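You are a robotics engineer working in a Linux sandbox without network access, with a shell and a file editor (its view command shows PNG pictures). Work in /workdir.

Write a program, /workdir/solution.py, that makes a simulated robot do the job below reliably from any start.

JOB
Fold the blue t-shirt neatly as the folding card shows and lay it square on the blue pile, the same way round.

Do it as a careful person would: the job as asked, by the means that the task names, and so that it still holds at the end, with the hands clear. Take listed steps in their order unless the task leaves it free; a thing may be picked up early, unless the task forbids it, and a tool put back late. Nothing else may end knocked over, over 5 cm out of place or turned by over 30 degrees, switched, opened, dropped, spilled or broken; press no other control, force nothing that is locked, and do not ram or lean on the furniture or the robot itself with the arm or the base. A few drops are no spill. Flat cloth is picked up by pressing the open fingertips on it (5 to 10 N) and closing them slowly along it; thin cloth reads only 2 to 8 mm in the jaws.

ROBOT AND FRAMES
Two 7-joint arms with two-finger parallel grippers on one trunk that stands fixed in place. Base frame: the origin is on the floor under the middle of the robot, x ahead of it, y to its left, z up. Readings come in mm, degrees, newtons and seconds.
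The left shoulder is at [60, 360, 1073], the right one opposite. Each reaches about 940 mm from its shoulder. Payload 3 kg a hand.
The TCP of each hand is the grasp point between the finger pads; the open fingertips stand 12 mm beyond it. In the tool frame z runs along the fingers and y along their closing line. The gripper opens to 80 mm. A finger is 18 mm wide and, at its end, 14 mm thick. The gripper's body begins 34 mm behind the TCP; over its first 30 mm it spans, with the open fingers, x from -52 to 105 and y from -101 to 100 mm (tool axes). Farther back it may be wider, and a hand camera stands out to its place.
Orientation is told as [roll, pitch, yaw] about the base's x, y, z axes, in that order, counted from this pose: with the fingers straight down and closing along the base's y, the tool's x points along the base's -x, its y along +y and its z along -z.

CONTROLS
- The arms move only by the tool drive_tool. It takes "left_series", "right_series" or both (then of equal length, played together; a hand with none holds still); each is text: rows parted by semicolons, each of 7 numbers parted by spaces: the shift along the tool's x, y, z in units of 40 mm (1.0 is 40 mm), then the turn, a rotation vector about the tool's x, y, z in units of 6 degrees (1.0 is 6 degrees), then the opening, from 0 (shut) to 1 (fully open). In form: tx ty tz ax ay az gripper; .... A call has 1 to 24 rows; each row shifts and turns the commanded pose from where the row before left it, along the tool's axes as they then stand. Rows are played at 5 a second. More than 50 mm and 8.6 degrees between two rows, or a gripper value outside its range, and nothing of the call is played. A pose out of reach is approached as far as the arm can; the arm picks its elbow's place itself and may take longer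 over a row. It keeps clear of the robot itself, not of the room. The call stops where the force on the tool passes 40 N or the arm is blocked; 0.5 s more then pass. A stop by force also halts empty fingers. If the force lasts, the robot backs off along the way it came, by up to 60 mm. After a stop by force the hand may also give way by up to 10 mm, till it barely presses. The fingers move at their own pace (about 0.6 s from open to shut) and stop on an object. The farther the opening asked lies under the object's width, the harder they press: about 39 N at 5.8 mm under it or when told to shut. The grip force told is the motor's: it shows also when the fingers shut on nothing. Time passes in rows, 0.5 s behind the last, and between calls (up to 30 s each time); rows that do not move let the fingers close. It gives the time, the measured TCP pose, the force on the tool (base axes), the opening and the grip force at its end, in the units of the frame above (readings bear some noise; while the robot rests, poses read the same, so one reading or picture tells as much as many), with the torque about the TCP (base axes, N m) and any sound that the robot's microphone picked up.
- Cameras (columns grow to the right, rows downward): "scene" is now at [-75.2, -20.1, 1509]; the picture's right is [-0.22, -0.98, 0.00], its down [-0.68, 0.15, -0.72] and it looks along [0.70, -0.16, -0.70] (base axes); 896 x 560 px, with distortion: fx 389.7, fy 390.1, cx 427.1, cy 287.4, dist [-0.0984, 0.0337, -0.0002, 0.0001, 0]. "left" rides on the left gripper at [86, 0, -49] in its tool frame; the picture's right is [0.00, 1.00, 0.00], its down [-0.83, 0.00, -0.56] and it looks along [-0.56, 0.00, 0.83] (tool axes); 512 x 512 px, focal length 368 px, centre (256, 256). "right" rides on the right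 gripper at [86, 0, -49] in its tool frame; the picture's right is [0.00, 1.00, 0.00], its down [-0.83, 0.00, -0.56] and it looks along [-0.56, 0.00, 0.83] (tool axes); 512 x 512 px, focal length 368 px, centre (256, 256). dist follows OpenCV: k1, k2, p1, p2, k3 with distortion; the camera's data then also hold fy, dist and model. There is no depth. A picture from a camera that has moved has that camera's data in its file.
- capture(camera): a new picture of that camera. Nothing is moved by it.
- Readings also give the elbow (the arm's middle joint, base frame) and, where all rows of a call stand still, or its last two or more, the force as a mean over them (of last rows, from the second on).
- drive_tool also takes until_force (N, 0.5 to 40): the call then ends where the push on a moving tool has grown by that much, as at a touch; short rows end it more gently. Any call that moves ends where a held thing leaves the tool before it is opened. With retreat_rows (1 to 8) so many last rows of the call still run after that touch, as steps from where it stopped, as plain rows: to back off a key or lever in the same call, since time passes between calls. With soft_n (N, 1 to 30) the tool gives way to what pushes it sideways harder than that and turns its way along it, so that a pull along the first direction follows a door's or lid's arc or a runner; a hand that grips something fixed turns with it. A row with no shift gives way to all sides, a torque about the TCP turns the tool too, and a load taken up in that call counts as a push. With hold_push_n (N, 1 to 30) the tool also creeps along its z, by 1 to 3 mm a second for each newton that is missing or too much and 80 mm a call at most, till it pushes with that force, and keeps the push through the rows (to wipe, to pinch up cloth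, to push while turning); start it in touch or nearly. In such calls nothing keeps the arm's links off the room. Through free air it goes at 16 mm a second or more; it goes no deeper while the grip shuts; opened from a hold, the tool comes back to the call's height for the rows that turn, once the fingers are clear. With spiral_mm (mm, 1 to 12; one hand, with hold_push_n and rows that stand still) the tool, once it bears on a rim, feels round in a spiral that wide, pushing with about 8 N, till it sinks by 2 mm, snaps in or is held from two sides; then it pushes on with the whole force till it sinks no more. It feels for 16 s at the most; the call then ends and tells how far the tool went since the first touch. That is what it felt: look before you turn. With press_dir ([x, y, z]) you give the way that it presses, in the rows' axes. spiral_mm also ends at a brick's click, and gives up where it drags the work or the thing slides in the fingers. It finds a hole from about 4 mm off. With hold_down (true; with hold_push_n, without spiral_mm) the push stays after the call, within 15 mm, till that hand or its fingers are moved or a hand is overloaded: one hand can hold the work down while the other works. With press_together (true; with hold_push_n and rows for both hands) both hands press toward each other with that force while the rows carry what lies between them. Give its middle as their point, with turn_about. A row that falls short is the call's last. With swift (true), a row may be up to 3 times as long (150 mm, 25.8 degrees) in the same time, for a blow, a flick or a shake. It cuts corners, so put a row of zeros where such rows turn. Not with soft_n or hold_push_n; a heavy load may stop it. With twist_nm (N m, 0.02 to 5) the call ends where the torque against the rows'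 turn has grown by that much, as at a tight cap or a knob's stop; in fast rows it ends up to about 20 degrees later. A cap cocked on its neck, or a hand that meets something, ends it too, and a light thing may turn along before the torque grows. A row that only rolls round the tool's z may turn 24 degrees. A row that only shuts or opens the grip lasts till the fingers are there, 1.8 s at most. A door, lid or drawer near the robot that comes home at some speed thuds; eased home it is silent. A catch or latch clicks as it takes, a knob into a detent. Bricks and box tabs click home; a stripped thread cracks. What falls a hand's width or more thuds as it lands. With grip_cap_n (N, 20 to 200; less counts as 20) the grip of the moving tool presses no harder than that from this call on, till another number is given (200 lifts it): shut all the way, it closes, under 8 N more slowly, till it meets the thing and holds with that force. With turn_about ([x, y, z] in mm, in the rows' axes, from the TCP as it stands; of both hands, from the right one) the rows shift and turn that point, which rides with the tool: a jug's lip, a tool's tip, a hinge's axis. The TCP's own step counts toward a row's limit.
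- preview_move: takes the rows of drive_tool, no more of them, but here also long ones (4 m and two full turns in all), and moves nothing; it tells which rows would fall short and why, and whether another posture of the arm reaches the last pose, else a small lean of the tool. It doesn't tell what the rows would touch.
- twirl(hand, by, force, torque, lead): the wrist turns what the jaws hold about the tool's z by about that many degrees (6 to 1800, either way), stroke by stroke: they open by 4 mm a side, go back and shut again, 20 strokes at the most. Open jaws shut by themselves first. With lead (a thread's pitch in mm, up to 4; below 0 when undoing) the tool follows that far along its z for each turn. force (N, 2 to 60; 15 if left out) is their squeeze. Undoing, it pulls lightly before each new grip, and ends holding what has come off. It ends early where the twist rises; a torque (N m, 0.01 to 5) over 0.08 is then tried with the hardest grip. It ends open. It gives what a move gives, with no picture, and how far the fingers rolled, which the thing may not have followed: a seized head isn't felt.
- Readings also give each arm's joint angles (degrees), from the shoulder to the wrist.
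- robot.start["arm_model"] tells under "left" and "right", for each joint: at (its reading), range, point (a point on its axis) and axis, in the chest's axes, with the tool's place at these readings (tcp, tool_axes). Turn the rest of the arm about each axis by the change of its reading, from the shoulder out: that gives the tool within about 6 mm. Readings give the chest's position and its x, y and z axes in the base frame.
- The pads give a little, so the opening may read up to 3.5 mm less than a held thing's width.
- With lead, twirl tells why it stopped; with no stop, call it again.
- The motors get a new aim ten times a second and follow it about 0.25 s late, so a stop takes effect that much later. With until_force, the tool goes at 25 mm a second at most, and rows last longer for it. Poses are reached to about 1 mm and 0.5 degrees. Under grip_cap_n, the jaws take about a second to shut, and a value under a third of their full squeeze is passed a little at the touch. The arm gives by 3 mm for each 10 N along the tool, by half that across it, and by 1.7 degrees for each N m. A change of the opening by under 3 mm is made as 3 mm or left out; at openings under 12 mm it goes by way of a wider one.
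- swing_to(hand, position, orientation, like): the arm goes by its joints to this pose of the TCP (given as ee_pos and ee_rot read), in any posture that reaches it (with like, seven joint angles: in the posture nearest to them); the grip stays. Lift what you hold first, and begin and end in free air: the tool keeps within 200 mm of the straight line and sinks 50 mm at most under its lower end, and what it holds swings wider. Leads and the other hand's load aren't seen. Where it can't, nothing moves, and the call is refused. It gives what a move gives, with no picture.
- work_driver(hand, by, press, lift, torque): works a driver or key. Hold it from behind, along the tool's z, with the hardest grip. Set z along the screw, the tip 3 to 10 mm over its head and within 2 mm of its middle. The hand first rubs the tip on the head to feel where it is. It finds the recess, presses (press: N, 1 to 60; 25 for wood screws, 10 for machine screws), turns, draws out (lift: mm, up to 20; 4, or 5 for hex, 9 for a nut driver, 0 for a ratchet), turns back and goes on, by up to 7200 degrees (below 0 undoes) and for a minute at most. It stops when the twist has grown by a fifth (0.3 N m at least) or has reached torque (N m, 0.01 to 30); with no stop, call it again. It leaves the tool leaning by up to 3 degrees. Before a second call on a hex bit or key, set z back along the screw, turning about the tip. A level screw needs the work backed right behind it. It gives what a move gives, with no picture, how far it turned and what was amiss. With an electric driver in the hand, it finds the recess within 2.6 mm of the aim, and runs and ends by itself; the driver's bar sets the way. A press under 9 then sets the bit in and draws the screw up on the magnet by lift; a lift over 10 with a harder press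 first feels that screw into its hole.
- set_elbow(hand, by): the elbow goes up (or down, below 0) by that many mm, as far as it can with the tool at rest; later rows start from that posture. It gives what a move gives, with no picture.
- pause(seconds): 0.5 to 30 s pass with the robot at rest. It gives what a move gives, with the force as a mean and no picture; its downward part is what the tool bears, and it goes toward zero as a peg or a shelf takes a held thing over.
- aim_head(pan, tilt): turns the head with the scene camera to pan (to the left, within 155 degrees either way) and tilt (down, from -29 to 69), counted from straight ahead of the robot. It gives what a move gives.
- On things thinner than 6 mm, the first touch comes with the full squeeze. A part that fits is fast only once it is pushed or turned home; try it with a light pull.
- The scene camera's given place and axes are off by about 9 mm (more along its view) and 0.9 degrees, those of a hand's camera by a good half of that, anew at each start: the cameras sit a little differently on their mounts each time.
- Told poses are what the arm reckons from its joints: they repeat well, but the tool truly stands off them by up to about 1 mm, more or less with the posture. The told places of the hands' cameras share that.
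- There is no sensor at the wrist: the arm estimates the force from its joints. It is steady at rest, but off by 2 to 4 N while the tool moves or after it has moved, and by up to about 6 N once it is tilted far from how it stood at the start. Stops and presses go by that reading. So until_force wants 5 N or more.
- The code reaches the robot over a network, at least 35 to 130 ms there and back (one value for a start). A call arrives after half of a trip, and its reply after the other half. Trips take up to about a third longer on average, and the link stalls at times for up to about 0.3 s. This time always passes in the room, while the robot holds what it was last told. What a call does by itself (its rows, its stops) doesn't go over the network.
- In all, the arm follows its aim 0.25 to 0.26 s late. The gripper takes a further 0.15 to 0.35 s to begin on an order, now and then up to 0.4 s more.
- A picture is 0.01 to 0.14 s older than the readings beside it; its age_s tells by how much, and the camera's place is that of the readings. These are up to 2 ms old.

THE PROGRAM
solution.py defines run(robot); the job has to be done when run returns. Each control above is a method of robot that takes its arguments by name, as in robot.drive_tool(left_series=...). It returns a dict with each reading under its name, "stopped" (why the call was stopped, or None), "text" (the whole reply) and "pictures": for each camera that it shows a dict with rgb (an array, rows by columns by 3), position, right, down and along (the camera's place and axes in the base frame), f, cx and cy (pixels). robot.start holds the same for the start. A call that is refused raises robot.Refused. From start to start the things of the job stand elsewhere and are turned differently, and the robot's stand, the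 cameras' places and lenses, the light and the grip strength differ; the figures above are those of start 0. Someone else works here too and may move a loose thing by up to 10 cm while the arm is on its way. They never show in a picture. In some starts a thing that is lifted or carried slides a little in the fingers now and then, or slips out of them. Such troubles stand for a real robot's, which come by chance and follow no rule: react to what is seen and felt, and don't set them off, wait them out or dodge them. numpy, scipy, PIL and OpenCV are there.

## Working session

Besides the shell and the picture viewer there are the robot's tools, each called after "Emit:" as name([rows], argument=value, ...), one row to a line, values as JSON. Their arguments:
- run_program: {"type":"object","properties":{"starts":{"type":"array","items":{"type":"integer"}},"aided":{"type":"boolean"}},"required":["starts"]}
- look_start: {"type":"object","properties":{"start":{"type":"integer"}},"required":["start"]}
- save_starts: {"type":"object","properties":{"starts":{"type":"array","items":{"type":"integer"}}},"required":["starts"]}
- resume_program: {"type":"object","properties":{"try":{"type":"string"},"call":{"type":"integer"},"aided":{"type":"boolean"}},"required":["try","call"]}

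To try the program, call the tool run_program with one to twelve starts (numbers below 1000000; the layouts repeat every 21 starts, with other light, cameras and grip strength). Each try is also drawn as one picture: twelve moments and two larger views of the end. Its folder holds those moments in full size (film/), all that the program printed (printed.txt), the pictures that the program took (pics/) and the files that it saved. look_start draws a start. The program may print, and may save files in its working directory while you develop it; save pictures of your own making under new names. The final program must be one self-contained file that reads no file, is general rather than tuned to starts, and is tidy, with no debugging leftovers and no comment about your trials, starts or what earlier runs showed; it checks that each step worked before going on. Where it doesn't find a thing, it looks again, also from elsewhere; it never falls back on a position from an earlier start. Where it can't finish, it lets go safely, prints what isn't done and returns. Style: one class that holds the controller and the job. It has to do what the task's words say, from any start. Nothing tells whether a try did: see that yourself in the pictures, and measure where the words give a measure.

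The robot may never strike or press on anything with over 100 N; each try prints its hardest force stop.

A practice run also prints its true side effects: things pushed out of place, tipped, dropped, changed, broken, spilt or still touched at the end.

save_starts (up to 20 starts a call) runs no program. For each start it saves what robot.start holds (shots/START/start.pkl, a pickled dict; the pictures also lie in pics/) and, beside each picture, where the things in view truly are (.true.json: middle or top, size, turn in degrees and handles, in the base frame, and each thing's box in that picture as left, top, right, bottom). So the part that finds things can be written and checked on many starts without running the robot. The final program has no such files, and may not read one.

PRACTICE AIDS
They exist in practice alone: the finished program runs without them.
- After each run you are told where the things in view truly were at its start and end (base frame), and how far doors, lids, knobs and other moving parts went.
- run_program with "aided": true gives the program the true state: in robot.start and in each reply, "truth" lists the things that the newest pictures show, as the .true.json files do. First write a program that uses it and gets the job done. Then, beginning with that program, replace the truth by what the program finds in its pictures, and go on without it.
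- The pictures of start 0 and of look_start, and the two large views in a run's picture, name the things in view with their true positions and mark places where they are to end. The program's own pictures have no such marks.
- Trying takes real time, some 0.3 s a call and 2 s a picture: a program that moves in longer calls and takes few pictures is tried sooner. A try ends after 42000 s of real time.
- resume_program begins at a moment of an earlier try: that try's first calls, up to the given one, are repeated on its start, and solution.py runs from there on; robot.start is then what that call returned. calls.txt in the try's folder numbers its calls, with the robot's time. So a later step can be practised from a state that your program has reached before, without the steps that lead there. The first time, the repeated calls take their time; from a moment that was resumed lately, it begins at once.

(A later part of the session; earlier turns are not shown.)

```bash
cd /workdir && cat dev/hook.py dev/r23.py dev/r25.py dev/bx.py dev/sw.py; cat dev/mk.sh; ls; ls tries 2>/dev/null | tail -30
```

```text
import os, time, pickle, traceback
RUN = os.getcwd()
START = int(RUN.split('start')[-1].split('_')[0]) if 'start' in RUN else 0
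class Spy:
    def __init__(s, robot): s.r = robot; s.start = robot.start; s.Refused = robot.Refused; s.n = 0; s.truth = robot.start.get('truth')
    def __getattr__(s, name):
        def f(**kw):
            out = getattr(s.r, name)(**kw); s.n += 1
            if out.get('truth'): s.truth = out['truth']
            if out.get('stopped') and 'until_force' not in kw: open('log.txt', 'a').write('   STOP call %d %s %s\n' % (s.n, name, str(out['stopped'])[:150]))
            if name != 'capture': open('texts.txt', 'a').write('#%d %s %s\n%s\n' % (s.n, name, {k: str(v)[:60] for k, v in kw.items()}, out.get('text', '')[:900]))
            return out
        return f
class Dev(ShirtFolder):
    shots = ('hanging', 'spread', 'peeled', 'dragged back', 'lifted', 'carried', 'laid')
    def log(s, text): open('log.txt', 'a').write(text+'\n')
    def note(s, tag):
        if tag in s.shots: s.tag = tag; s.look('scene')
        if tag in ('carried', 'touched down', 'laid') and s.p.get('watch'): s.tag = tag; s.look('left')
        if tag == 'pinched':
            for h in HANDS:
                if s.opening[h] == 0 and (h == 'left' or s.stage in ('takeside', 'spreadandfold', 'foldfarside') or s.opening['left'] > 0): s.tag = tag; s.look(h)
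        l = s.state; t = [t for t in (s.robot.truth or []) if t.get('name') == 'blue t-shirt']
        i = lambda v: str(np.round(v).astype(int).tolist()).replace(' ', '')
        x = '%d %s t%.1f L%s w%.1f R%s w%.1f' % (s.robot.n, tag, l['time'], i(l['left_ee_pos']), l['left_grip_width'], i(l['right_ee_pos']), l['right_grip_width'])
        if s.p.get('joints'): x += ' J%s%s' % (i(l['left_joint angles']), i(l['right_joint angles']))
        if tag in ('hanging', 'peeled', 'stretched', 'lifted'): x += ' F%s%s' % (i(l['left_force']), i(l['right_force']))
        if tag in ('over', 'pressed', 'pinched', 'firmed'): x += ' F%.0f,%.0f' % (l['left_force'][2], l['right_force'][2])
        elif t: x += ' own%s neck%s o%.2f top%d' % (i(t[0]['own_corners']), i(t[0]['neck']), t[0]['lies_open'], t[0]['top_z']) + (' box'+i(t[0]['corners']) if tag.startswith('==') else '')
        if tag in ('dragged', 'pushed', 'beside', '== fetch_pile', '== return_pile', '== final', '== find_pile', '== lay_on_pile', '== finish'):
            x += ' F%s ' % i(l['right_force']) + ' '.join('%s%s/%s' % (t['name'][:12], i(t.get('centre', t.get('top', t.get('middle', 0)))), t.get('yaw')) for t in (s.robot.truth or []) if t.get('name') != 'blue t-shirt')
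        s.log(x+' @'+time.strftime('%H:%M'))
        s.save()
    def save(s):
        pickle.dump({k: v for k, v in s.__dict__.items() if k not in ('robot', 'state', 'pictures', 'overview')}, open('state%03d.pkl' % s.robot.n, 'wb'))
    def send(s, rows, **o):
        super().send(rows, **o)
        if not o and (s.miss(rows, -1) > 12 or s.state['stopped']):
            s.log('   SHORT call %d %s %s' % (s.robot.n, {h: (np.round(r[-1][0]).tolist(), np.round(s.measured(h)[0]).tolist()) for h, r in rows.items()}, str(s.state['stopped'])+' | '.join(l for l in s.state['text'].split('\n') if 'row' in l or 'short' in l)[:300]))
    def look(s, camera):
        p = super().look(camera); os.makedirs('v', exist_ok=True)
        name = 'v/%03d_%s_%s' % (s.robot.n, getattr(s, 'tag', 'x').replace(' ', ''), camera); s.tag = getattr(s, 'stage', 'x')
        cv2.imwrite(name+'.jpg', p['rgb'][..., ::-1], [cv2.IMWRITE_JPEG_QUALITY, 96])
        pickle.dump({k: (np.packbits(v) if k == 'free' else v) for k, v in p.items() if k != 'rgb'}, open(name+'.cam', 'wb'))
        return p
    def stages(s, *names):
        try:
            for n in names:
                s.tag = s.stage = n.replace('_', ''); s.found = None; getattr(s, n)(); s.note('== '+n)
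                if s.found is not None: s.log('   found '+repr(s.found).replace('array', '').replace('np.float64', '').replace('\n', ''))
        except Exception:
            s.log(traceback.format_exc())
        if 'find_pile' in names:
            s.log('pile %s top %s edge %s table %s mount %s' % tuple(getattr(s, k, None) for k in ('pile', 'pile_top', 'edge', 'table', 'mount')))
    def attempt(s, step, undone, again=True):
        n = getattr(step, 'n', step.__name__); s.tag = s.stage = n.replace('_', ''); s.found = None
        def logged():
            try: step()
            except Exception: s.log(traceback.format_exc()); raise
        logged.n = n
        ok = super().attempt(logged, undone, again); s.note('== '+n+('' if ok else ' FAILED'))
        if s.found is not None: s.log('   found '+repr(s.found).replace('array', '').replace('np.float64', '').replace('\n', ''))
        return ok
    def check_stack(s):
        s.log('   found '+repr(s.found).replace('array', '').replace('np.float64', '').replace('\n', '')); s.tag = s.stage = 'checkstack'; super().check_stack()
    def view_shirt(s, height, spots, least, most):
        o = super().view_shirt(height, spots, least, most)
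        if s.p.get('stereo') and height > 6:
            keep = dict(s.aim); axes = s.attitude(0, -8)
            for dy in (0, 60):
                ys = (spots[0] - 70, spots[1] - 30) if height == 10 else (140, -250)
                s.move(**{h: [(s.at((s.edge + 60, y + dy), 420) - axes @ CAMERA_IN_TOOL, axes, 1.0), ()] for h, y in zip(HANDS, ys)})
                for h in HANDS[:2 if height == 10 else 1]: s.tag = 'stereo%d' % height; s.look(h)
            s.move(**{h: keep[h] for h in HANDS})
        return o
    def final(s):
        axes = s.attitude(90, 20, 90); eye = s.at(s.pile[0] + (-20, 330), 190); axes = s.attitude(-90, 32, -90)
        s.move(right=[((560, -450, 1100), s.attitude(0)), (eye - axes @ CAMERA_IN_TOOL + 80*UP, axes, 1.0), (eye - axes @ CAMERA_IN_TOOL,), ()]); s.look('right')
    def watch(s):
        s.p['watch'] = dict(left=[((620, 400, 1080), s.attitude(-45, 20, -60)), ((720, 120, 1020), s.attitude(-90, 45, -90))])
    def restore(s, run, n):
        s.__dict__.update(pickle.load(open('/workdir/runs/%s/state%03d.pkl' % (run, n), 'rb'))); s.robot.n = n
np.set_printoptions(precision=1, suppress=True, legacy='1.25')
def run(robot):
    s = Dev(Spy(robot)); k=START%12; s.p['joints']=1; s.shots=()
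    tw=[12,10,12][k%3]; s.p.update(twist=tw,near_twist=tw,out=[255,245,247][k%3])
    s.log(str(s.p))
    s.work(); s.stages('find_pile','final')
    s.log('edge %s table %s'%(s.edge,s.table))


import os
START = int(os.getcwd().split('start')[-1].split('_')[0])
OFFS = [(100, 0), (-100, 0), (0, 100), (0, -100), (35, -30), (-25, 35), (100, 0), (-100, 0), (0, 100), (0, -100), (60, 60), (-50, -50)]
class Dev(ShirtFolder):
    looks = 0
    def look(s, camera):
        p = super().look(camera)
        if camera == 'scene':
            s.looks += 1; print('survey', s.looks)
            if s.looks == 1 and s.k >= 6: p['position'] = p['position'] + (*OFFS[s.k], 0)
        return p
    def send(s, rows, **o):
        super().send(rows, **o)
        if s.state['stopped']: print('STOP', str(s.state['stopped'])[:90], s.state['left_ee_pos'], s.state['left_force'])
    def find_side(s):
        side = super().find_side(); print('side', side); s.side = side; return side
    def pinch(s, grips, *a, **k):
        t = [t for t in s.robot.start['truth'] if t['name'] == 'blue t-shirt'][0]['own_corners']
        print('RESULT', s.k, OFFS[s.k], 'corner', s.side[0] - t[0][:2], 'cuff', s.side[1] - t[3][:2], 'turn %.1f edge %.0f table %.1f surveys %d' % (s.side[2], s.edge, s.table, s.looks))
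        return True
def run(robot):
    np.set_printoptions(precision=0, suppress=True, legacy='1.25')
    s = Dev(robot); s.k = START % 12
    if not s.attempt(s.get_ready, 'ready'): return
    if s.k < 6: s.heap = s.heap + OFFS[s.k]
    print('table %.1f edge %.0f surveys %d' % (s.table, s.edge, s.looks))
    if s.k in (2, 7) and s.attempt(s.take_side, 'side'):
        s.withdraw()
        if s.k >= 6:
            s.pile = (s.pile[0] + (OFFS[s.k] if s.looks > 1 else (0, 0)), *s.pile[1:])
            s.park()
            if s.attempt(s.find_pile, 'pile'): print('PILE', s.pile)
"""true corners of the laid shirt in the top slab's frame"""
import sys,glob,re,numpy as np
for b in sys.argv[1:]:
  for d in sorted(glob.glob('runs/%s_start*'%b),key=lambda d:int(d.split('start')[1])):
    L=[l for l in open(d+'/log.txt').read().split('\n') if '== final' in l or '== return_pile' in l or '== finish' in l]
    if not L: continue
    l=[l for l in L if 'folded blue' in l and 'box' in l]
    if not l: continue
    l=l[-1]
    pc=[np.array(eval(m)) for m in re.findall(r'folded blue (\[.*?\])',l)]; yaw=[float(m) for m in re.findall(r'folded blue \[.*?\]/(\S+)',l)]
    k=int(np.argmax([p[2] for p in pc])); pc=pc[k]; a=np.radians(yaw[k]+90); A=np.array([[np.cos(a),np.sin(a),0],[-np.sin(a),np.cos(a),0],[0,0,1]])
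    B=(np.array(eval(re.search(r'box(\S+)',l).group(1)))-pc)@A.T-(0,0,10); B=sorted(B.tolist(),key=lambda p:(p[0]<0,p[1]<0)); B=np.array(B)
    O=(np.array(eval(re.search(r'own(\S+)',l).group(1)))-pc)@A.T
    print(d[5:].ljust(13),' '.join('(%4.0f %4.0f %3.0f)'%tuple(p) for p in B),'Wfar %3.0f Wnear %3.0f'%(B[0,1]-B[1,1],B[2,1]-B[3,1]),'hem',O[:2,:2].round().astype(int).tolist(),'cuffs',O[2:,:2].round().astype(int).tolist())
"""strip after the Z-lay, relative to the table edge"""
import os,sys,glob,pickle,cv2,re,numpy as np
exec(open('dev/sol.py').read())
def load(f):
    p=pickle.load(open(f[:-4]+'.cam','rb')); p['rgb']=cv2.imread(f)[...,::-1]; p['free']=np.unpackbits(p['free']).reshape(p['rgb'].shape[:2]); return p
s=ShirtFolder.__new__(ShirtFolder)
for b in sys.argv[1:]:
  rows=[]
  for d in sorted(glob.glob('runs/%s_start*'%b),key=lambda d:int(d.split('start')[1])):
    L=open(d+'/log.txt').read() if os.path.exists(d+'/log.txt') else ''
    fs=sorted(glob.glob(d+'/v/*foldhem*.jpg'))[:2]
    if len(fs)<2: continue
    edge=pickle.load(open(sorted(glob.glob(d+'/state*.pkl'))[-1],'rb'))['edge']
    o=s.outlines([load(f) for f in fs],np.array([edge+220,0,750.]),(320,430))[0]
    n,f=s.profile(o,180),s.profile(o,0); y0=o[:,1].min(); at=lambda p,y:np.median(p[abs(p[:,1]-y0-y)<20,0])-edge
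    ys=(630,500,368,220,90)
    laid=[l for l in L.split('\n') if ' laid ' in l][0]; pe=[l for l in L.split('\n') if ' peeled ' in l][0]
    w=re.findall(r' w([\d.]+)',pe); F=re.search(r'F(\S+)',pe).group(1)
    neck=eval(re.search(r'neck(\S+)',[l for l in L.split('\n') if '== fold_far_side' in l][0]).group(1))
    par=' '.join(re.findall(r": ([-\d.]+)[,}]",L.split('\n')[0]))
    rows.append((edge>530,'%-4s %-14s e%.0f near %s far %s W %s neckoff %3.0f w%s F%s'%(d.split('start')[1],par,edge,*[' '.join('%3.0f'%v for v in r) for r in ([at(n,y) for y in ys],[at(f,y) for y in ys],[at(f,y)-at(n,y) for y in ys])],neck[0]-edge-(at(n,90)+at(f,90))/2,'/'.join(w),F)))
  print(b); print('\n'.join(r[1] for r in sorted(rows,key=lambda r:r[0])))
#!/bin/bash
cat /workdir/dev/base.py "$@" > /workdir/solution.py
dev
pics
runs
shots
solution.py
start0
```

```bash
cd /workdir && ls runs/045_start316 && ls runs | tail -15 && cat runs/045_start316/printed.txt; python dev/bx.py 036 037 041; python dev/sw.py 036 041
```

```text
calls.txt
film
film.png
mount.pkl
pics
printed.txt
solution.py
044_start6
044_start7
044_start9
045_start312
045_start313
045_start314
045_start315
045_start316
045_start317
045_start318
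045_start319
045_start320
045_start321
045_start322
045_start323
036_start72   ( 137  162  -2) ( 156 -139   5) (-179  131  31) (-172 -133  27) Wfar 300 Wnear 264 hem [[99, 65], [125, -45]] cuffs [[77, -3], [94, 28]]
036_start73   ( 146  134   9) ( 148 -131   6) (-173  130  25) (-175 -120  26) Wfar 265 Wnear 250 hem [[78, 69], [122, -72]] cuffs [[44, 22], [55, -37]]
036_start74   ( 149  122  14) ( 146 -152  -7) (-184  126  22) (-175 -131  19) Wfar 273 Wnear 257 hem [[109, 66], [126, -54]] cuffs [[70, -20], [63, 7]]
036_start75   ( 127  131  26) ( 161 -113  14) (-177  114  28) (-171 -131  26) Wfar 243 Wnear 245 hem [[118, 54], [137, -66]] cuffs [[84, -17], [47, -30]]
036_start76   ( 146  123  16) ( 141 -136   2) (-178  122  27) (-177 -120  29) Wfar 258 Wnear 242 hem [[121, 123], [123, -68]] cuffs [[85, -15], [76, 11]]
036_start77   ( 134  152   3) ( 153 -104   1) (-179  123  26) (-168 -122  12) Wfar 255 Wnear 245 hem [[136, 93], [115, -51]] cuffs [[81, -4], [65, -15]]
036_start78   ( 122  142   9) ( 149 -150   4) (-172  116  30) (-162 -130  20) Wfar 292 Wnear 246 hem [[143, 77], [159, -71]] cuffs [[95, -5], [59, -39]]
036_start79   ( 148  146   5) ( 156 -139   1) (-176  131  24) (-175 -130  26) Wfar 285 Wnear 261 hem [[115, 69], [131, -75]] cuffs [[81, -42], [75, 17]]
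036_start80   ( 145  143   1) ( 145 -154  -8) (-170  136  40) (-182 -127  24) Wfar 297 Wnear 263 hem [[95, 61], [126, -72]] cuffs [[77, -51], [65, 6]]
036_start81   ( 123  148  18) ( 141 -136  13) (-183  128  27) (-170 -130  22) Wfar 284 Wnear 258 hem [[118, 101], [145, -68]] cuffs [[96, -16], [42, 10]]
036_start82   ( 120  143  16) ( 158  -86  17) (-176  120  15) (-174 -121  17) Wfar 229 Wnear 241 hem [[125, 40], [136, -47]] cuffs [[86, -31], [66, -20]]
036_start83   ( 123  153   4) ( 147 -143  -2) (-182  124  28) (-172 -123   8) Wfar 295 Wnear 247 hem [[132, 75], [131, -14]] cuffs [[84, 11], [58, -4]]
037_start96   ( 133  160  -5) ( 158 -116   3) (-180  138  19) (-177 -129  14) Wfar 276 Wnear 267 hem [[104, 84], [120, -60]] cuffs [[82, 19], [75, 20]]
037_start97   ( 152  140  16) ( 152 -157 -10) (-170  132  15) (-168 -131  12) Wfar 297 Wnear 263 hem [[126, 86], [125, -59]] cuffs [[101, -38], [75, 3]]
037_start98   ( 131  156  -3) ( 149 -148   2) (-185  126  18) (-171 -130  18) Wfar 304 Wnear 256 hem [[113, 49], [134, -78]] cuffs [[96, -12], [51, -17]]
037_start99   ( 121  158 -13) ( 140 -147   1) (-176  130  18) (-185 -129  11) Wfar 305 Wnear 259 hem [[129, 59], [126, -57]] cuffs [[80, 3], [63, -14]]
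037_start100  ( 123  147  -1) ( 143 -153   3) (-211  123   6) (-175 -112  13) Wfar 300 Wnear 235 hem [[78, 88], [135, -66]] cuffs [[91, 29], [57, 10]]
037_start101  ( 152  148  10) ( 141 -151  -1) (-181  131  17) (-184 -116  16) Wfar 298 Wnear 248 hem [[118, 63], [130, -91]] cuffs [[81, -19], [83, -18]]
037_start102  ( 131  143   1) ( 154 -148   2) (-175  130  15) (-176 -116   7) Wfar 290 Wnear 246 hem [[133, 94], [145, -56]] cuffs [[101, 0], [56, -6]]
037_start103  ( 138  148   7) ( 148 -156   0) (-176  128  21) (-171 -133  14) Wfar 303 Wnear 261 hem [[127, 64], [126, -88]] cuffs [[106, -18], [56, -11]]
037_start104  ( 159  103   2) ( 134 -163 -14) (-181  146  21) (-180 -120  13) Wfar 265 Wnear 266 hem [[95, 79], [126, -86]] cuffs [[91, 7], [56, 31]]
037_start105  ( 125  144   0) ( 146 -145   3) (-188  131   8) (-174 -121  17) Wfar 288 Wnear 252 hem [[99, 99], [133, -74]] cuffs [[75, 5], [68, 16]]
037_start106  (  62  409 -27) (  33  969 -19) (-230  953 -28) (-193  389 -29) Wfar -560 Wnear 564 hem [[-30, 968], [-129, 953]] cuffs [[16, 541], [-143, 506]]
037_start107  ( 149  144  -9) ( 152 -151  -7) (-168  141  14) (-168 -124  17) Wfar 295 Wnear 265 hem [[127, 69], [134, -67]] cuffs [[87, 40], [78, -14]]
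041_start108  ( 143  147   7) ( 158 -126   4) (-171  122  11) (-166 -125  23) Wfar 272 Wnear 247 hem [[123, 51], [129, -52]] cuffs [[91, -23], [70, -23]]
041_start109  ( 131  157  -4) ( 137 -148  -3) (-177  134  19) (-175 -116   8) Wfar 306 Wnear 250 hem [[129, 89], [125, -75]] cuffs [[96, -26], [64, 12]]
041_start110  ( 133  142  11) ( 145  -97  28) (-189  132  10) (-173 -122  20) Wfar 240 Wnear 254 hem [[85, 51], [111, -36]] cuffs [[57, -13], [63, -3]]
041_start111  ( 148  134  18) ( 166 -141  16) (-176  133  11) (-167 -138  15) Wfar 274 Wnear 271 hem [[113, 76], [128, -65]] cuffs [[90, -14], [82, 18]]
041_start112  ( 127  146  32) ( 147 -130  10) (-185  124  17) (-169 -124   8) Wfar 275 Wnear 248 hem [[129, 93], [157, -61]] cuffs [[89, 3], [57, -21]]
041_start113  ( 148  141  11) ( 134 -153  -9) (-171  132  13) (-177 -133   6) Wfar 295 Wnear 265 hem [[120, 42], [127, -85]] cuffs [[74, -44], [70, -8]]
041_start114  ( 144  121  15) ( 153 -121   1) (-178  144  14) (-174 -125  13) Wfar 242 Wnear 269 hem [[109, 59], [118, -52]] cuffs [[77, -26], [61, -8]]
041_start115  ( 134  141  -1) ( 148 -119   5) (-186  141   7) (-179 -125  12) Wfar 260 Wnear 266 hem [[82, 46], [110, -23]] cuffs [[72, 10], [56, 12]]
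041_start116  ( 139  155  -9) ( 160 -127  10) (-187  129  14) (-170 -130  12) Wfar 283 Wnear 259 hem [[111, 62], [135, -53]] cuffs [[90, -18], [67, 32]]
041_start117  ( 135  159  -7) ( 165 -125   4) (-185  129  16) (-175 -132   7) Wfar 284 Wnear 261 hem [[93, 57], [120, -68]] cuffs [[67, -19], [83, -14]]
041_start118  ( 142  155   6) ( 150 -124  13) (-186  121  18) (-174 -122  13) Wfar 279 Wnear 243 hem [[110, 81], [113, -69]] cuffs [[97, -12], [68, -22]]
041_start119  ( 138  144  23) ( 121 -127  17) (-177  134  20) (-172 -129  20) Wfar 271 Wnear 263 hem [[120, 74], [103, -67]] cuffs [[77, -35], [69, 0]]
036
72   1 0 10 10      e512 near  16  10   8  10  19 far 271 276 278 277 282 W 255 266 270 267 263 neckoff -13 w4.2/3.6 F[-2,-3,-1][1,5,0]
73   1 8 10 10      e508 near  20   8   4  13  25 far 263 259 259 264 271 W 243 251 255 251 246 neckoff -16 w4.1/3.6 F[1,-4,0][1,0,-2]
74   1 16 10 10     e511 near  11   9   8  12  19 far 273 269 267 271 278 W 262 260 259 259 259 neckoff -20 w4.4/3.7 F[-1,-5,0][0,4,1]
75   1 0 15 15      e511 near  19  11   8  11  20 far 270 259 254 263 275 W 251 248 246 252 255 neckoff -18 w4.2/3.8 F[-1,0,-2][0,0,2]
78   1 0 10 10      e510 near  19  12  14  16  18 far 264 257 259 264 273 W 245 245 245 248 255 neckoff   2 w3.8/3.5 F[-1,0,-2][-5,-2,0]
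81   1 0 15 15      e509 near  17  11   9  11  17 far 273 268 266 270 273 W 256 257 257 259 256 neckoff -13 w3.8/3.6 F[-3,2,0][1,0,-2]
83   1 16 15 15     e509 near  16  12   6  10  15 far 268 262 259 265 275 W 252 250 252 255 260 neckoff  -3 w4.2/3.9 F[1,-2,0][-1,1,-3]
76   1 8 15 15      e560 near  18  13  11  14  21 far 276 273 268 270 273 W 258 260 257 256 252 neckoff -10 w3.8/3.4 F[0,-2,1][-2,3,-4]
77   1 16 15 15     e558 near   8   8   8  11  19 far 266 258 258 268 280 W 258 250 250 257 261 neckoff   9 w4.1/3.9 F[1,-1,0][0,3,0]
79   1 8 10 10      e560 near  13   4   4  10  21 far 270 270 268 273 283 W 257 266 264 263 262 neckoff  -5 w4.8/3.8 F[-1,-2,0][-2,0,-6]
80   1 16 10 10     e559 near  31  18  13  12  17 far 287 281 280 283 285 W 256 263 267 271 268 neckoff -17 w6.2/3.4 F[0,-5,-2][1,2,-3]
82   1 8 15 15      e560 near  19  12  11  11  18 far 269 257 258 262 269 W 250 245 247 251 251 neckoff   2 w4.8/3.0 F[1,-2,1][-1,2,-1]
041
110  1 12 12 247    e510 near  16  11   5   7  13 far 267 263 260 266 270 W 251 252 255 259 257 neckoff  -4 w3.8/3.8 F[-1,-2,1][0,1,-1]
112  1 10 10 245    e508 near  16   5  -1   6  12 far 252 250 253 260 271 W 236 245 254 254 259 neckoff -14 w3.6/4.0 F[0,0,0][-1,3,-2]
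114  1 12 12 255    e509 near  14   7   3   8  16 far 269 267 261 266 271 W 255 260 258 258 255 neckoff -12 w4.0/3.5 F[-2,0,-3][-1,7,4]
115  1 10 10 245    e510 near  16   5  -4   2  16 far 260 253 250 265 280 W 244 248 254 263 264 neckoff   5 w3.9/4.3 F[3,0,3][0,1,1]
116  1 12 12 247    e510 near   4  -1  -2   3  13 far 256 252 258 263 270 W 252 253 260 260 257 neckoff  -8 w5.9/4.0 F[-2,-3,-2][1,1,2]
117  1 12 12 255    e511 near   6  10   8  10  19 far 270 261 261 268 277 W 264 251 253 258 258 neckoff -12 w5.5/3.8 F[0,0,-1][0,4,-2]
108  1 12 12 255    e560 near  26  15  10  10  17 far 260 258 258 262 271 W 234 243 248 252 254 neckoff  -6 w4.2/3.6 F[-1,0,1][0,2,-4]
109  1 10 10 245    e560 near   6   0   2   6  12 far 265 264 259 262 269 W 259 264 258 256 257 neckoff  -3 w3.7/3.3 F[-2,-1,-2][0,1,-2]
111  1 12 12 255    e560 near  28  20  11  12  20 far 290 267 268 276 285 W 262 247 258 264 265 neckoff  13 w4.7/4.3 F[-3,-1,-1][1,3,-2]
113  1 12 12 247    e559 near   6   0   1   3  10 far 266 264 264 265 266 W 260 264 263 262 256 neckoff  -1 w5.5/3.8 F[-1,-2,0][1,2,-4]
118  1 10 10 245    e559 near   3   3   3   7  14 far 260 257 255 261 269 W 257 254 252 254 255 neckoff  -4 w4.0/3.9 F[0,2,-2][-1,0,1]
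119  1 12 12 247    e558 near   6  -2   0   4  12 far 258 258 258 262 269 W 252 260 258 258 257 neckoff  -2 w4.2/4.0 F[-4,2,-1][-3,4,-4]
```

```bash
cd /workdir && cat dev/st.py; cat dev/ev2.py; cat dev/band.py; tail -12 runs/041_start111/log.txt | cut -c1-600
```

```text
"""strip, packet and final shapes of unaided runs: st.py batch..."""
import sys; sys.path.insert(0,'/workdir'); sys.path.insert(0,'/workdir/dev')
import numpy as np, os, json, cv2, glob, pickle
import fake, final as S
fake.S=S; UP=S.UP
def pic(f):
    j=json.load(open(f[:-4]+'.json')); j={k:(np.array(v) if isinstance(v,list) else v) for k,v in j.items()}
    j['rgb']=cv2.imread(f)[...,::-1].copy(); j['free']=np.ones(j['rgb'].shape[:2],np.uint8); return j
def top(s,P,c,half):
    pl=s.grid(c,half); best=np.zeros(pl.shape[:2],np.float32); out=np.zeros(pl.shape,np.uint8)
    for p in P:
        px=s.project(p,pl); ray=p['position']-pl; st=ray[...,2]/np.linalg.norm(ray,axis=-1)*cv2.remap(p['free'],px,None,0)
        im=cv2.remap(np.ascontiguousarray(p['rgb'][...,::-1]),px,None,1); out=np.where((st>best)[...,None],im,out); best=np.maximum(best,st)
    return np.ascontiguousarray(cv2.convertScaleAbs(out,alpha=190/np.percentile(out[100:-100,100:-100,0],60))[::-1,::-1])
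T=[];U=[];D={}
for b in sys.argv[1:]:
  for d in sorted(glob.glob('runs/%s_start*'%b),key=lambda d:int(d.split('start')[1])):
    name=d.split('start')[1]; fs=sorted(glob.glob(d+'/pics/*.png'))[3:]
    s=S.ShirtFolder(fake.Fake()); s.mount=pickle.load(open(d+'/mount.pkl','rb')); s.table=740.
    lefts=[i for i,f in enumerate(fs) if 'left' in f]
    def two(i):
        P=[s.shifted(pic(f),s.mount[h]) for f,h in zip(fs[i:i+2],S.HANDS)]
        for p in P: p['free'][355:,:150]=0; p['free'][355:,-150:]=0
        return P
    P=two(lefts[-2]); e=P[0]['position'][0]-30; c=s.at((e+170,0),10); o=s.outlines(P,c,(200,400))[0]; im=top(s,P,c,(190,390)); cv2.putText(im,name,(5,25),0,.9,(0,0,255),2); T.append(im)
    y0=o[:,1].min(); ext=lambda o,y:(lambda x:(x.min(),x.max()))(o[abs(o[:,1]-y)<12,0])
    sx=np.array([ext(o,y0+v) for v in (70,140,250,368,500,640)])
    P=two(lefts[-1]); c=s.at((max(e+124,660),200),14); o=s.outlines(P,c,(200,260))[0]; im=top(s,P,c,(190,230)); cv2.putText(im,name,(5,25),0,.9,(0,0,255),2); U.append(im)
    y0=o[:,1].min(); px=np.array([ext(o,y0+v) for v in (290,220,120,35)])
    P=[s.shifted(pic(f),s.mount['right']) for f in (fs[-1],fs[-2])]; c=np.array([*(P[0]['position']+(15,20,0))[:2],780.]); t=s.track(P,c); c[2]=np.median(s.triangulate(P,t)[0][:,2])
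    o=s.outlines(P[:1],c,(270,220),least=50000)[0]; mid,turn=s.box(o)[:2]
    xs=np.arange(-155,125,5)
    def sides(turn):
        q=(o-mid)@s.frame(turn).T; return [np.array([(sg*q[abs(q[:,0]-x)<3,1]).max() for x in xs]) for sg in (1,-1)]
    le,ri=sides(turn); boxed=max(le.max()-np.median(le),ri.max()-np.median(ri))
    turn+=np.degrees(np.arctan(s.line(np.c_[(le-ri)/2,xs])[1])); le,ri=sides(turn)
    off=[(v-np.polyval(s.line(np.c_[v,xs])[::-1],xs)).max() for v in (le,ri)]
    w=le+ri; fw=[w[abs(xs-x)<13].max() for x in (110,40,-60,-145)]
    D[name]=np.r_[np.ptp(sx,axis=1),np.ptp(px,axis=1),fw,le.max()-np.median(le),ri.max()-np.median(ri),*off,boxed]
    print(name,'strip %3.0f %3.0f %3.0f |%3.0f| %3.0f %3.0f  packet %3.0f %3.0f %3.0f %3.0f  final %3.0f %3.0f %3.0f %3.0f  jut L%3.0f R%3.0f  off line L%3.0f R%3.0f  boxed %2.0f'%tuple(D[name]),' strip near',(sx[:,0]-e).round().astype(int),'far',(sx[:,1]-e).round().astype(int),flush=True)
A=np.array(list(D.values())); print('mean',A.mean(0).round()); print('std ',A.std(0).round())
for f,out,n,sc in (('a',T,4,.6),('b',U,6,.68)):
    while len(out)%n: out.append(out[0]*0)
    cv2.imwrite('pics/%s.jpg'%f,cv2.resize(np.vstack([np.hstack(out[i:i+n]) for i in range(0,len(out),n)]),None,fx=sc,fy=sc,interpolation=cv2.INTER_AREA))
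"""unaided runs: top views, height maps and edges against the pile.  ev2.py batch"""
import sys; sys.path.insert(0,'/workdir'); sys.path.insert(0,'/workdir/dev')
import numpy as np, os, json, cv2, glob, pickle
import fake, final as S
fake.S=S; UP=S.UP
def pic(f):
    j=json.load(open(f[:-4]+'.json')); j={k:(np.array(v) if isinstance(v,list) else v) for k,v in j.items()}
    j['rgb']=cv2.imread(f)[...,::-1].copy(); j['free']=np.ones(j['rgb'].shape[:2],np.uint8); return j
def heights(s,P,flat):
    zs=np.arange(745,835,1.5); cost=[]
    for z in zs:
        v=[]
        for p in P:
            g=cv2.remap(s.brightness(p),s.project(p,flat+z*UP),None,cv2.INTER_LINEAR); g=cv2.GaussianBlur(g,(0,0),.9); g-=cv2.GaussianBlur(g,(0,0),4); v.append(g/np.sqrt(cv2.GaussianBlur(g*g,(0,0),5)+1e-6))
        cost.append(cv2.GaussianBlur(v[0]*v[1],(0,0),7))
    cost=np.array(cost); return zs[cost.argmax(0)],cost.max(0)
def face(s,P,c):
    c=np.array([c[0],c[1],780.]); t=s.track(P,c); c[2]=np.median(s.triangulate(P,t)[0][:,2]); return c
rows={k:[] for k in 'abcd'}
for d in sorted(glob.glob('runs/%s_start*'%sys.argv[1]),key=lambda d:int(d.split('start')[1])):
    name=d.split('start')[1]; fs=sorted(glob.glob(d+'/pics/*.png'))[3:]
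    r=fake.Fake(); q=list(fs); r.capture=lambda camera:{'pictures':{camera:pic(q.pop(0))}}
    s=S.ShirtFolder(r)
    if os.path.exists(d+'/mount.pkl'): s.mount=pickle.load(open(d+'/mount.pkl','rb'))
    else: s.survey(); s.calibrate(); pickle.dump(s.mount,open(d+'/mount.pkl','wb'))
    s.table=740.
    lefts=[i for i,f in enumerate(fs) if 'left' in f]; k=lefts[-1]
    def pair(i): return [s.shifted(pic(f),s.mount['right']) for f in (fs[i+1],fs[i])]
    def under(P): return (P[0]['position']+(15,20,0))[:2]
    def outline(P,c): return s.outlines(P[:1],c,(270,220),least=50000)[0]
    j=k
    while 'left' in fs[j-2]: j-=2
    P=pair(j-2); c=face(s,P,under(P)); bare=c[2]; pile=s.box(outline(P,c))
    first=[i for i in range(lefts[-2]+2,k) if 'right' in fs[i]]
    P=pair(k+2); c=face(s,P,under(P)); 
    out=[]
    for tag,P in (('laid',pair(k+2)),('end',pair(len(fs)-2))):
        c=face(s,P,under(P)); o=outline(P,c); b=s.box(o)
        mid,turn=(pile[0],pile[1]) if tag=='laid' else b[:2]
        A=np.array([s.heading(turn),s.heading(turn+90),UP]); flat=s.grid((0,0,0),(225,180))@A+(*mid,0)
        H,qq=heights(s,P,flat); H=H-bare
        im=cv2.remap(np.ascontiguousarray(P[0]['rgb'][...,::-1]),s.project(P[0],flat+c[2]*UP),None,cv2.INTER_LINEAR); im=cv2.convertScaleAbs(im,alpha=190/np.percentile(im[100:350,80:280,0],60))
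        o=(o-mid)@A[:2,:2].T
        m=np.zeros(H.shape,np.uint8); cv2.fillPoly(m,[(o[:,::-1]+(180,225)).astype(np.int32)],1)
        ok=(cv2.erode(m,np.ones((41,41)))>0)&(qq>.3)
        col=cv2.applyColorMap(np.clip(H*255/50,0,255).astype(np.uint8),cv2.COLORMAP_JET)*ok[...,None]
        for t in (im,col): cv2.rectangle(t,(180-142,225-178),(180+142,225+178),(0,255,255),1)
        med=np.median(H[ok]); p99=np.percentile(H[ok],99)
        side=lambda sg:np.array([(sg*o[abs(o[:,0]-x)<3,1]).max() for x in range(-150,120,10)]); le,ri=side(1),side(-1)
        ne=np.array([o[abs(o[:,1]-y)<3,0].min() for y in range(-110,111,10)])
        out.append('%s %3.0fx%3.0f turn %4.1f med %2.0f p99 %2.0f near %4.0f/%4.0f far %3.0f L %3.0f/%3.0f R %3.0f/%3.0f'%(tag,b[2],b[3],b[1]-turn if tag=='laid' else b[1],med,p99,np.median(ne),ne.min(),o[:,0].max(),np.median(le),le.max(),np.median(ri),ri.max()))
        for t,key in zip((im,col),'ab' if tag=='laid' else 'cd'):
            t=np.ascontiguousarray(t[::-1,::-1]).astype(np.uint8); cv2.putText(t,name,(5,20),0,.7,(0,0,255) if key in 'ac' else (255,255,255),2); rows[key].append(t)
    print(name,'pile %3.0fx%3.0f'%pile[2:],'|',' | '.join(out),flush=True)
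for f,out in rows.items():
    while len(out)%6: out.append(out[0]*0)
    sc=.9 if f in 'ac' else .6
    cv2.imwrite('pics/%s.jpg'%f,cv2.resize(np.vstack([np.hstack(out[i:i+6]) for i in range(0,len(out),6)]),None,fx=sc,fy=sc,interpolation=cv2.INTER_AREA))
import sys; sys.path.insert(0,'/workdir'); sys.path.insert(0,'/workdir/dev')
import numpy as np, json, cv2, glob, pickle
import fake, final as S
fake.S=S; UP=S.UP
def pic(f):
    j=json.load(open(f[:-4]+'.json')); j={k:(np.array(v) if isinstance(v,list) else v) for k,v in j.items()}
    j['rgb']=cv2.imread(f)[...,::-1].copy(); j['free']=np.ones(j['rgb'].shape[:2],np.uint8); return j
T=[]
for d in sorted(glob.glob('runs/%s_start*'%sys.argv[1])):
    fs=sorted(glob.glob(d+'/pics/*.png'))[3:]; s=S.ShirtFolder(fake.Fake()); m=pickle.load(open(d+'/mount.pkl','rb'))['right']
    k=[i for i,f in enumerate(fs) if 'left' in f][-1]; pair=lambda i:[s.shifted(pic(f),m) for f in (fs[i+1],fs[i])]
    P=pair(k-2); c=np.array([*(P[0]['position']+(15,20,0))[:2],780.]); c[2]=np.median(s.triangulate(P,s.track(P,c))[0][:,2])
    mid,turn,L,W=s.box(s.outlines(P[:1],c,(270,220),least=50000)[0]); P=pair(k+2)
    A=np.array([s.heading(turn),s.heading(turn+90),UP]); flat=s.grid((0,0,0),(215,180))@A+(*mid,c[2]+24)
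    im=cv2.remap(np.ascontiguousarray(P[0]['rgb'][...,::-1]),s.project(P[0],flat),None,cv2.INTER_CUBIC); im=cv2.convertScaleAbs(im,alpha=200/np.percentile(im[100:350,80:280,0],60))
    for g,col in ((0,(0,255,255)),(25,(0,0,255)),(-25,(0,0,255))):
        cv2.rectangle(im,(int(180-W/2-g),int(215-L/2-g)),(int(180+W/2+g),int(215+L/2+g)),col,1)
    im=np.ascontiguousarray(im[::-1,::-1]); cv2.putText(im,d.split('start')[1],(150,300),0,.7,(255,255,255),2); T.append(im)
cv2.imwrite('pics/f.jpg',cv2.resize(np.vstack([np.hstack(T[i:i+4]) for i in range(0,12,4)]),None,fx=1.15,fy=1.15))
132 == lay_on_pile t198.5 L[499,450,1101] w52.6 R[704,-300,858] w79.6 J[-13,-19,2,134,0,64,-92][12,33,-7,105,6,42,-24] own[[747,-120,791],[821,-241,786],[764,-212,790],[744,-185,788]] neck[829,-161,781] o0.29 top814 box[[886,-293,795],[753,-53,797],[467,-188,798],[588,-431,799]] F[0,1,-1] folded blue [678,-238,769]/-64.0 folded blue [681,-252,749]/-67.0 @21:33
   found (([7.8, 1.7]), 31.109605852606023)
135 beside t202.4 L[500,450,1100] w52.6 R[605,-93,756] w79.6 J[-13,-18,2,134,0,64,-92][24,41,4,110,-30,34,-63] own[[747,-120,791],[821,-241,786],[764,-212,790],[744,-185,788]] neck[829,-161,781] o0.29 top814 F[0,0,2] folded blue [678,-238,769]/-64.0 folded blue [681,-252,749]/-67.0 @21:34
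136 pushed t206.6 L[500,450,1100] w52.6 R[774,-505,754] w79.6 J[-13,-18,2,134,0,64,-92][-8,57,-1,78,-18,45,-83] own[[891,-585,790],[898,-727,785],[863,-674,790],[857,-641,788]] neck[944,-660,781] o0.29 top814 F[2,1,-1] folded blue [774,-655,769]/-93.0 folded blue [780,-663,749]/-94.0 @21:38
141 == return_pile t210.7 L[500,450,1101] w52.6 R[750,-617,1138] w79.6 J[-13,-18,2,134,0,64,-92][-13,31,-3,68,-20,76,-101] own[[891,-585,790],[898,-727,785],[863,-674,790],[857,-641,788]] neck[944,-660,781] o0.29 top814 box[[929,-529,796],[613,-511,798],[603,-783,799],[932,-804,795]] F[1,-1,1] folded blue [774,-655,769]/-93.0 folded blue [780,-663,749]/-94.0 @21:38
143 patted t217.0 L[500,450,1101] w52.6 R[728,-589,851] w79.6 J[-13,-18,2,134,0,64,-92][-11,43,-10,89,9,49,-20] own[[891,-584,791],[898,-727,785],[863,-674,790],[857,-641,788]] neck[944,-660,781] o0.29 top814 @21:40
145 patted t221.8 L[500,450,1101] w52.6 R[610,-711,851] w79.6 J[-13,-18,2,134,0,64,-92][-21,35,-12,104,10,42,-35] own[[891,-585,791],[898,-727,785],[863,-674,790],[857,-641,788]] neck[944,-660,781] o0.30 top813 @21:42
147 == finish t224.8 L[400,618,1100] w79.9 R[402,-621,1102] w79.6 J[-35,-22,-2,138,0,64,-37][-20,-22,-16,137,-7,66,-32] own[[891,-585,791],[898,-727,785],[863,-674,790],[857,-641,788]] neck[944,-660,781] o0.30 top813 box[[929,-529,797],[605,-513,790],[600,-784,794],[932,-804,795]] F[1,3,-1]  @21:42
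151 == find_pile t228.6 L[400,619,1100] w79.9 R[764,-615,1138] w79.6 J[-35,-22,-2,138,0,64,-37][-10,35,-8,62,-17,78,-103] own[[891,-585,791],[898,-727,785],[863,-674,790],[857,-641,788]] neck[944,-660,781] o0.30 top813 box[[929,-529,797],[605,-513,790],[600,-784,794],[932,-804,795]] F[1,2,0] folded blue [774,-655,769]/-93.0 folded blue [780,-663,749]/-94.0 @21:42
153 == final t231.8 L[401,619,1100] w79.9 R[759,-425,934] w79.6 J[-35,-22,-2,138,0,64,-37][10,37,-11,89,-30,59,108] own[[891,-585,791],[898,-727,785],[863,-674,790],[857,-641,788]] neck[944,-660,781] o0.30 top813 box[[929,-529,797],[605,-513,790],[600,-784,794],[932,-804,795]] F[1,-1,0] folded blue [774,-655,769]/-93.0 folded blue [780,-663,749]/-94.0 @21:42
pile (array([ 778.4, -657. ]), -4.166496276855469, 363.7975527660934, 283.8505014259004) top 779.6 edge 560.5 table 740.3 mount {'left': array([ 3.9, -4.9,  1.5,  0. , -0.4, -0.1]), 'right': array([-7.4, -2.5, -6.5,  0.3, -0.1, -0.6])}
edge 560.5 table 740.3
```

```bash
cd /workdir; ls shots | head; cat shots/0/pics/000_scene.true.json 2>/dev/null | head -c 2500
```

```text
0
1
10
11
12
13
14
15
16
17
{"time_s": 0.0, "things": [{"name": "blue t-shirt", "centre": [755.0, -169.0, 755.0], "corners": [[801.0, -419.0, 760.0], [802.0, 121.0, 744.0], [608.0, 72.0, 756.0], [726.0, -424.0, 751.0]], "top_z": 796.0, "own_corners": [[814.0, 105.0, 755.0], [786.0, 92.0, 742.0], [859.0, -56.0, 771.0], [624.0, -208.0, 751.0]], "lies_open": 0.32, "neck": [786.0, -319.0, 747.0], "box": [309, 245, 497, 328]}]}
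```

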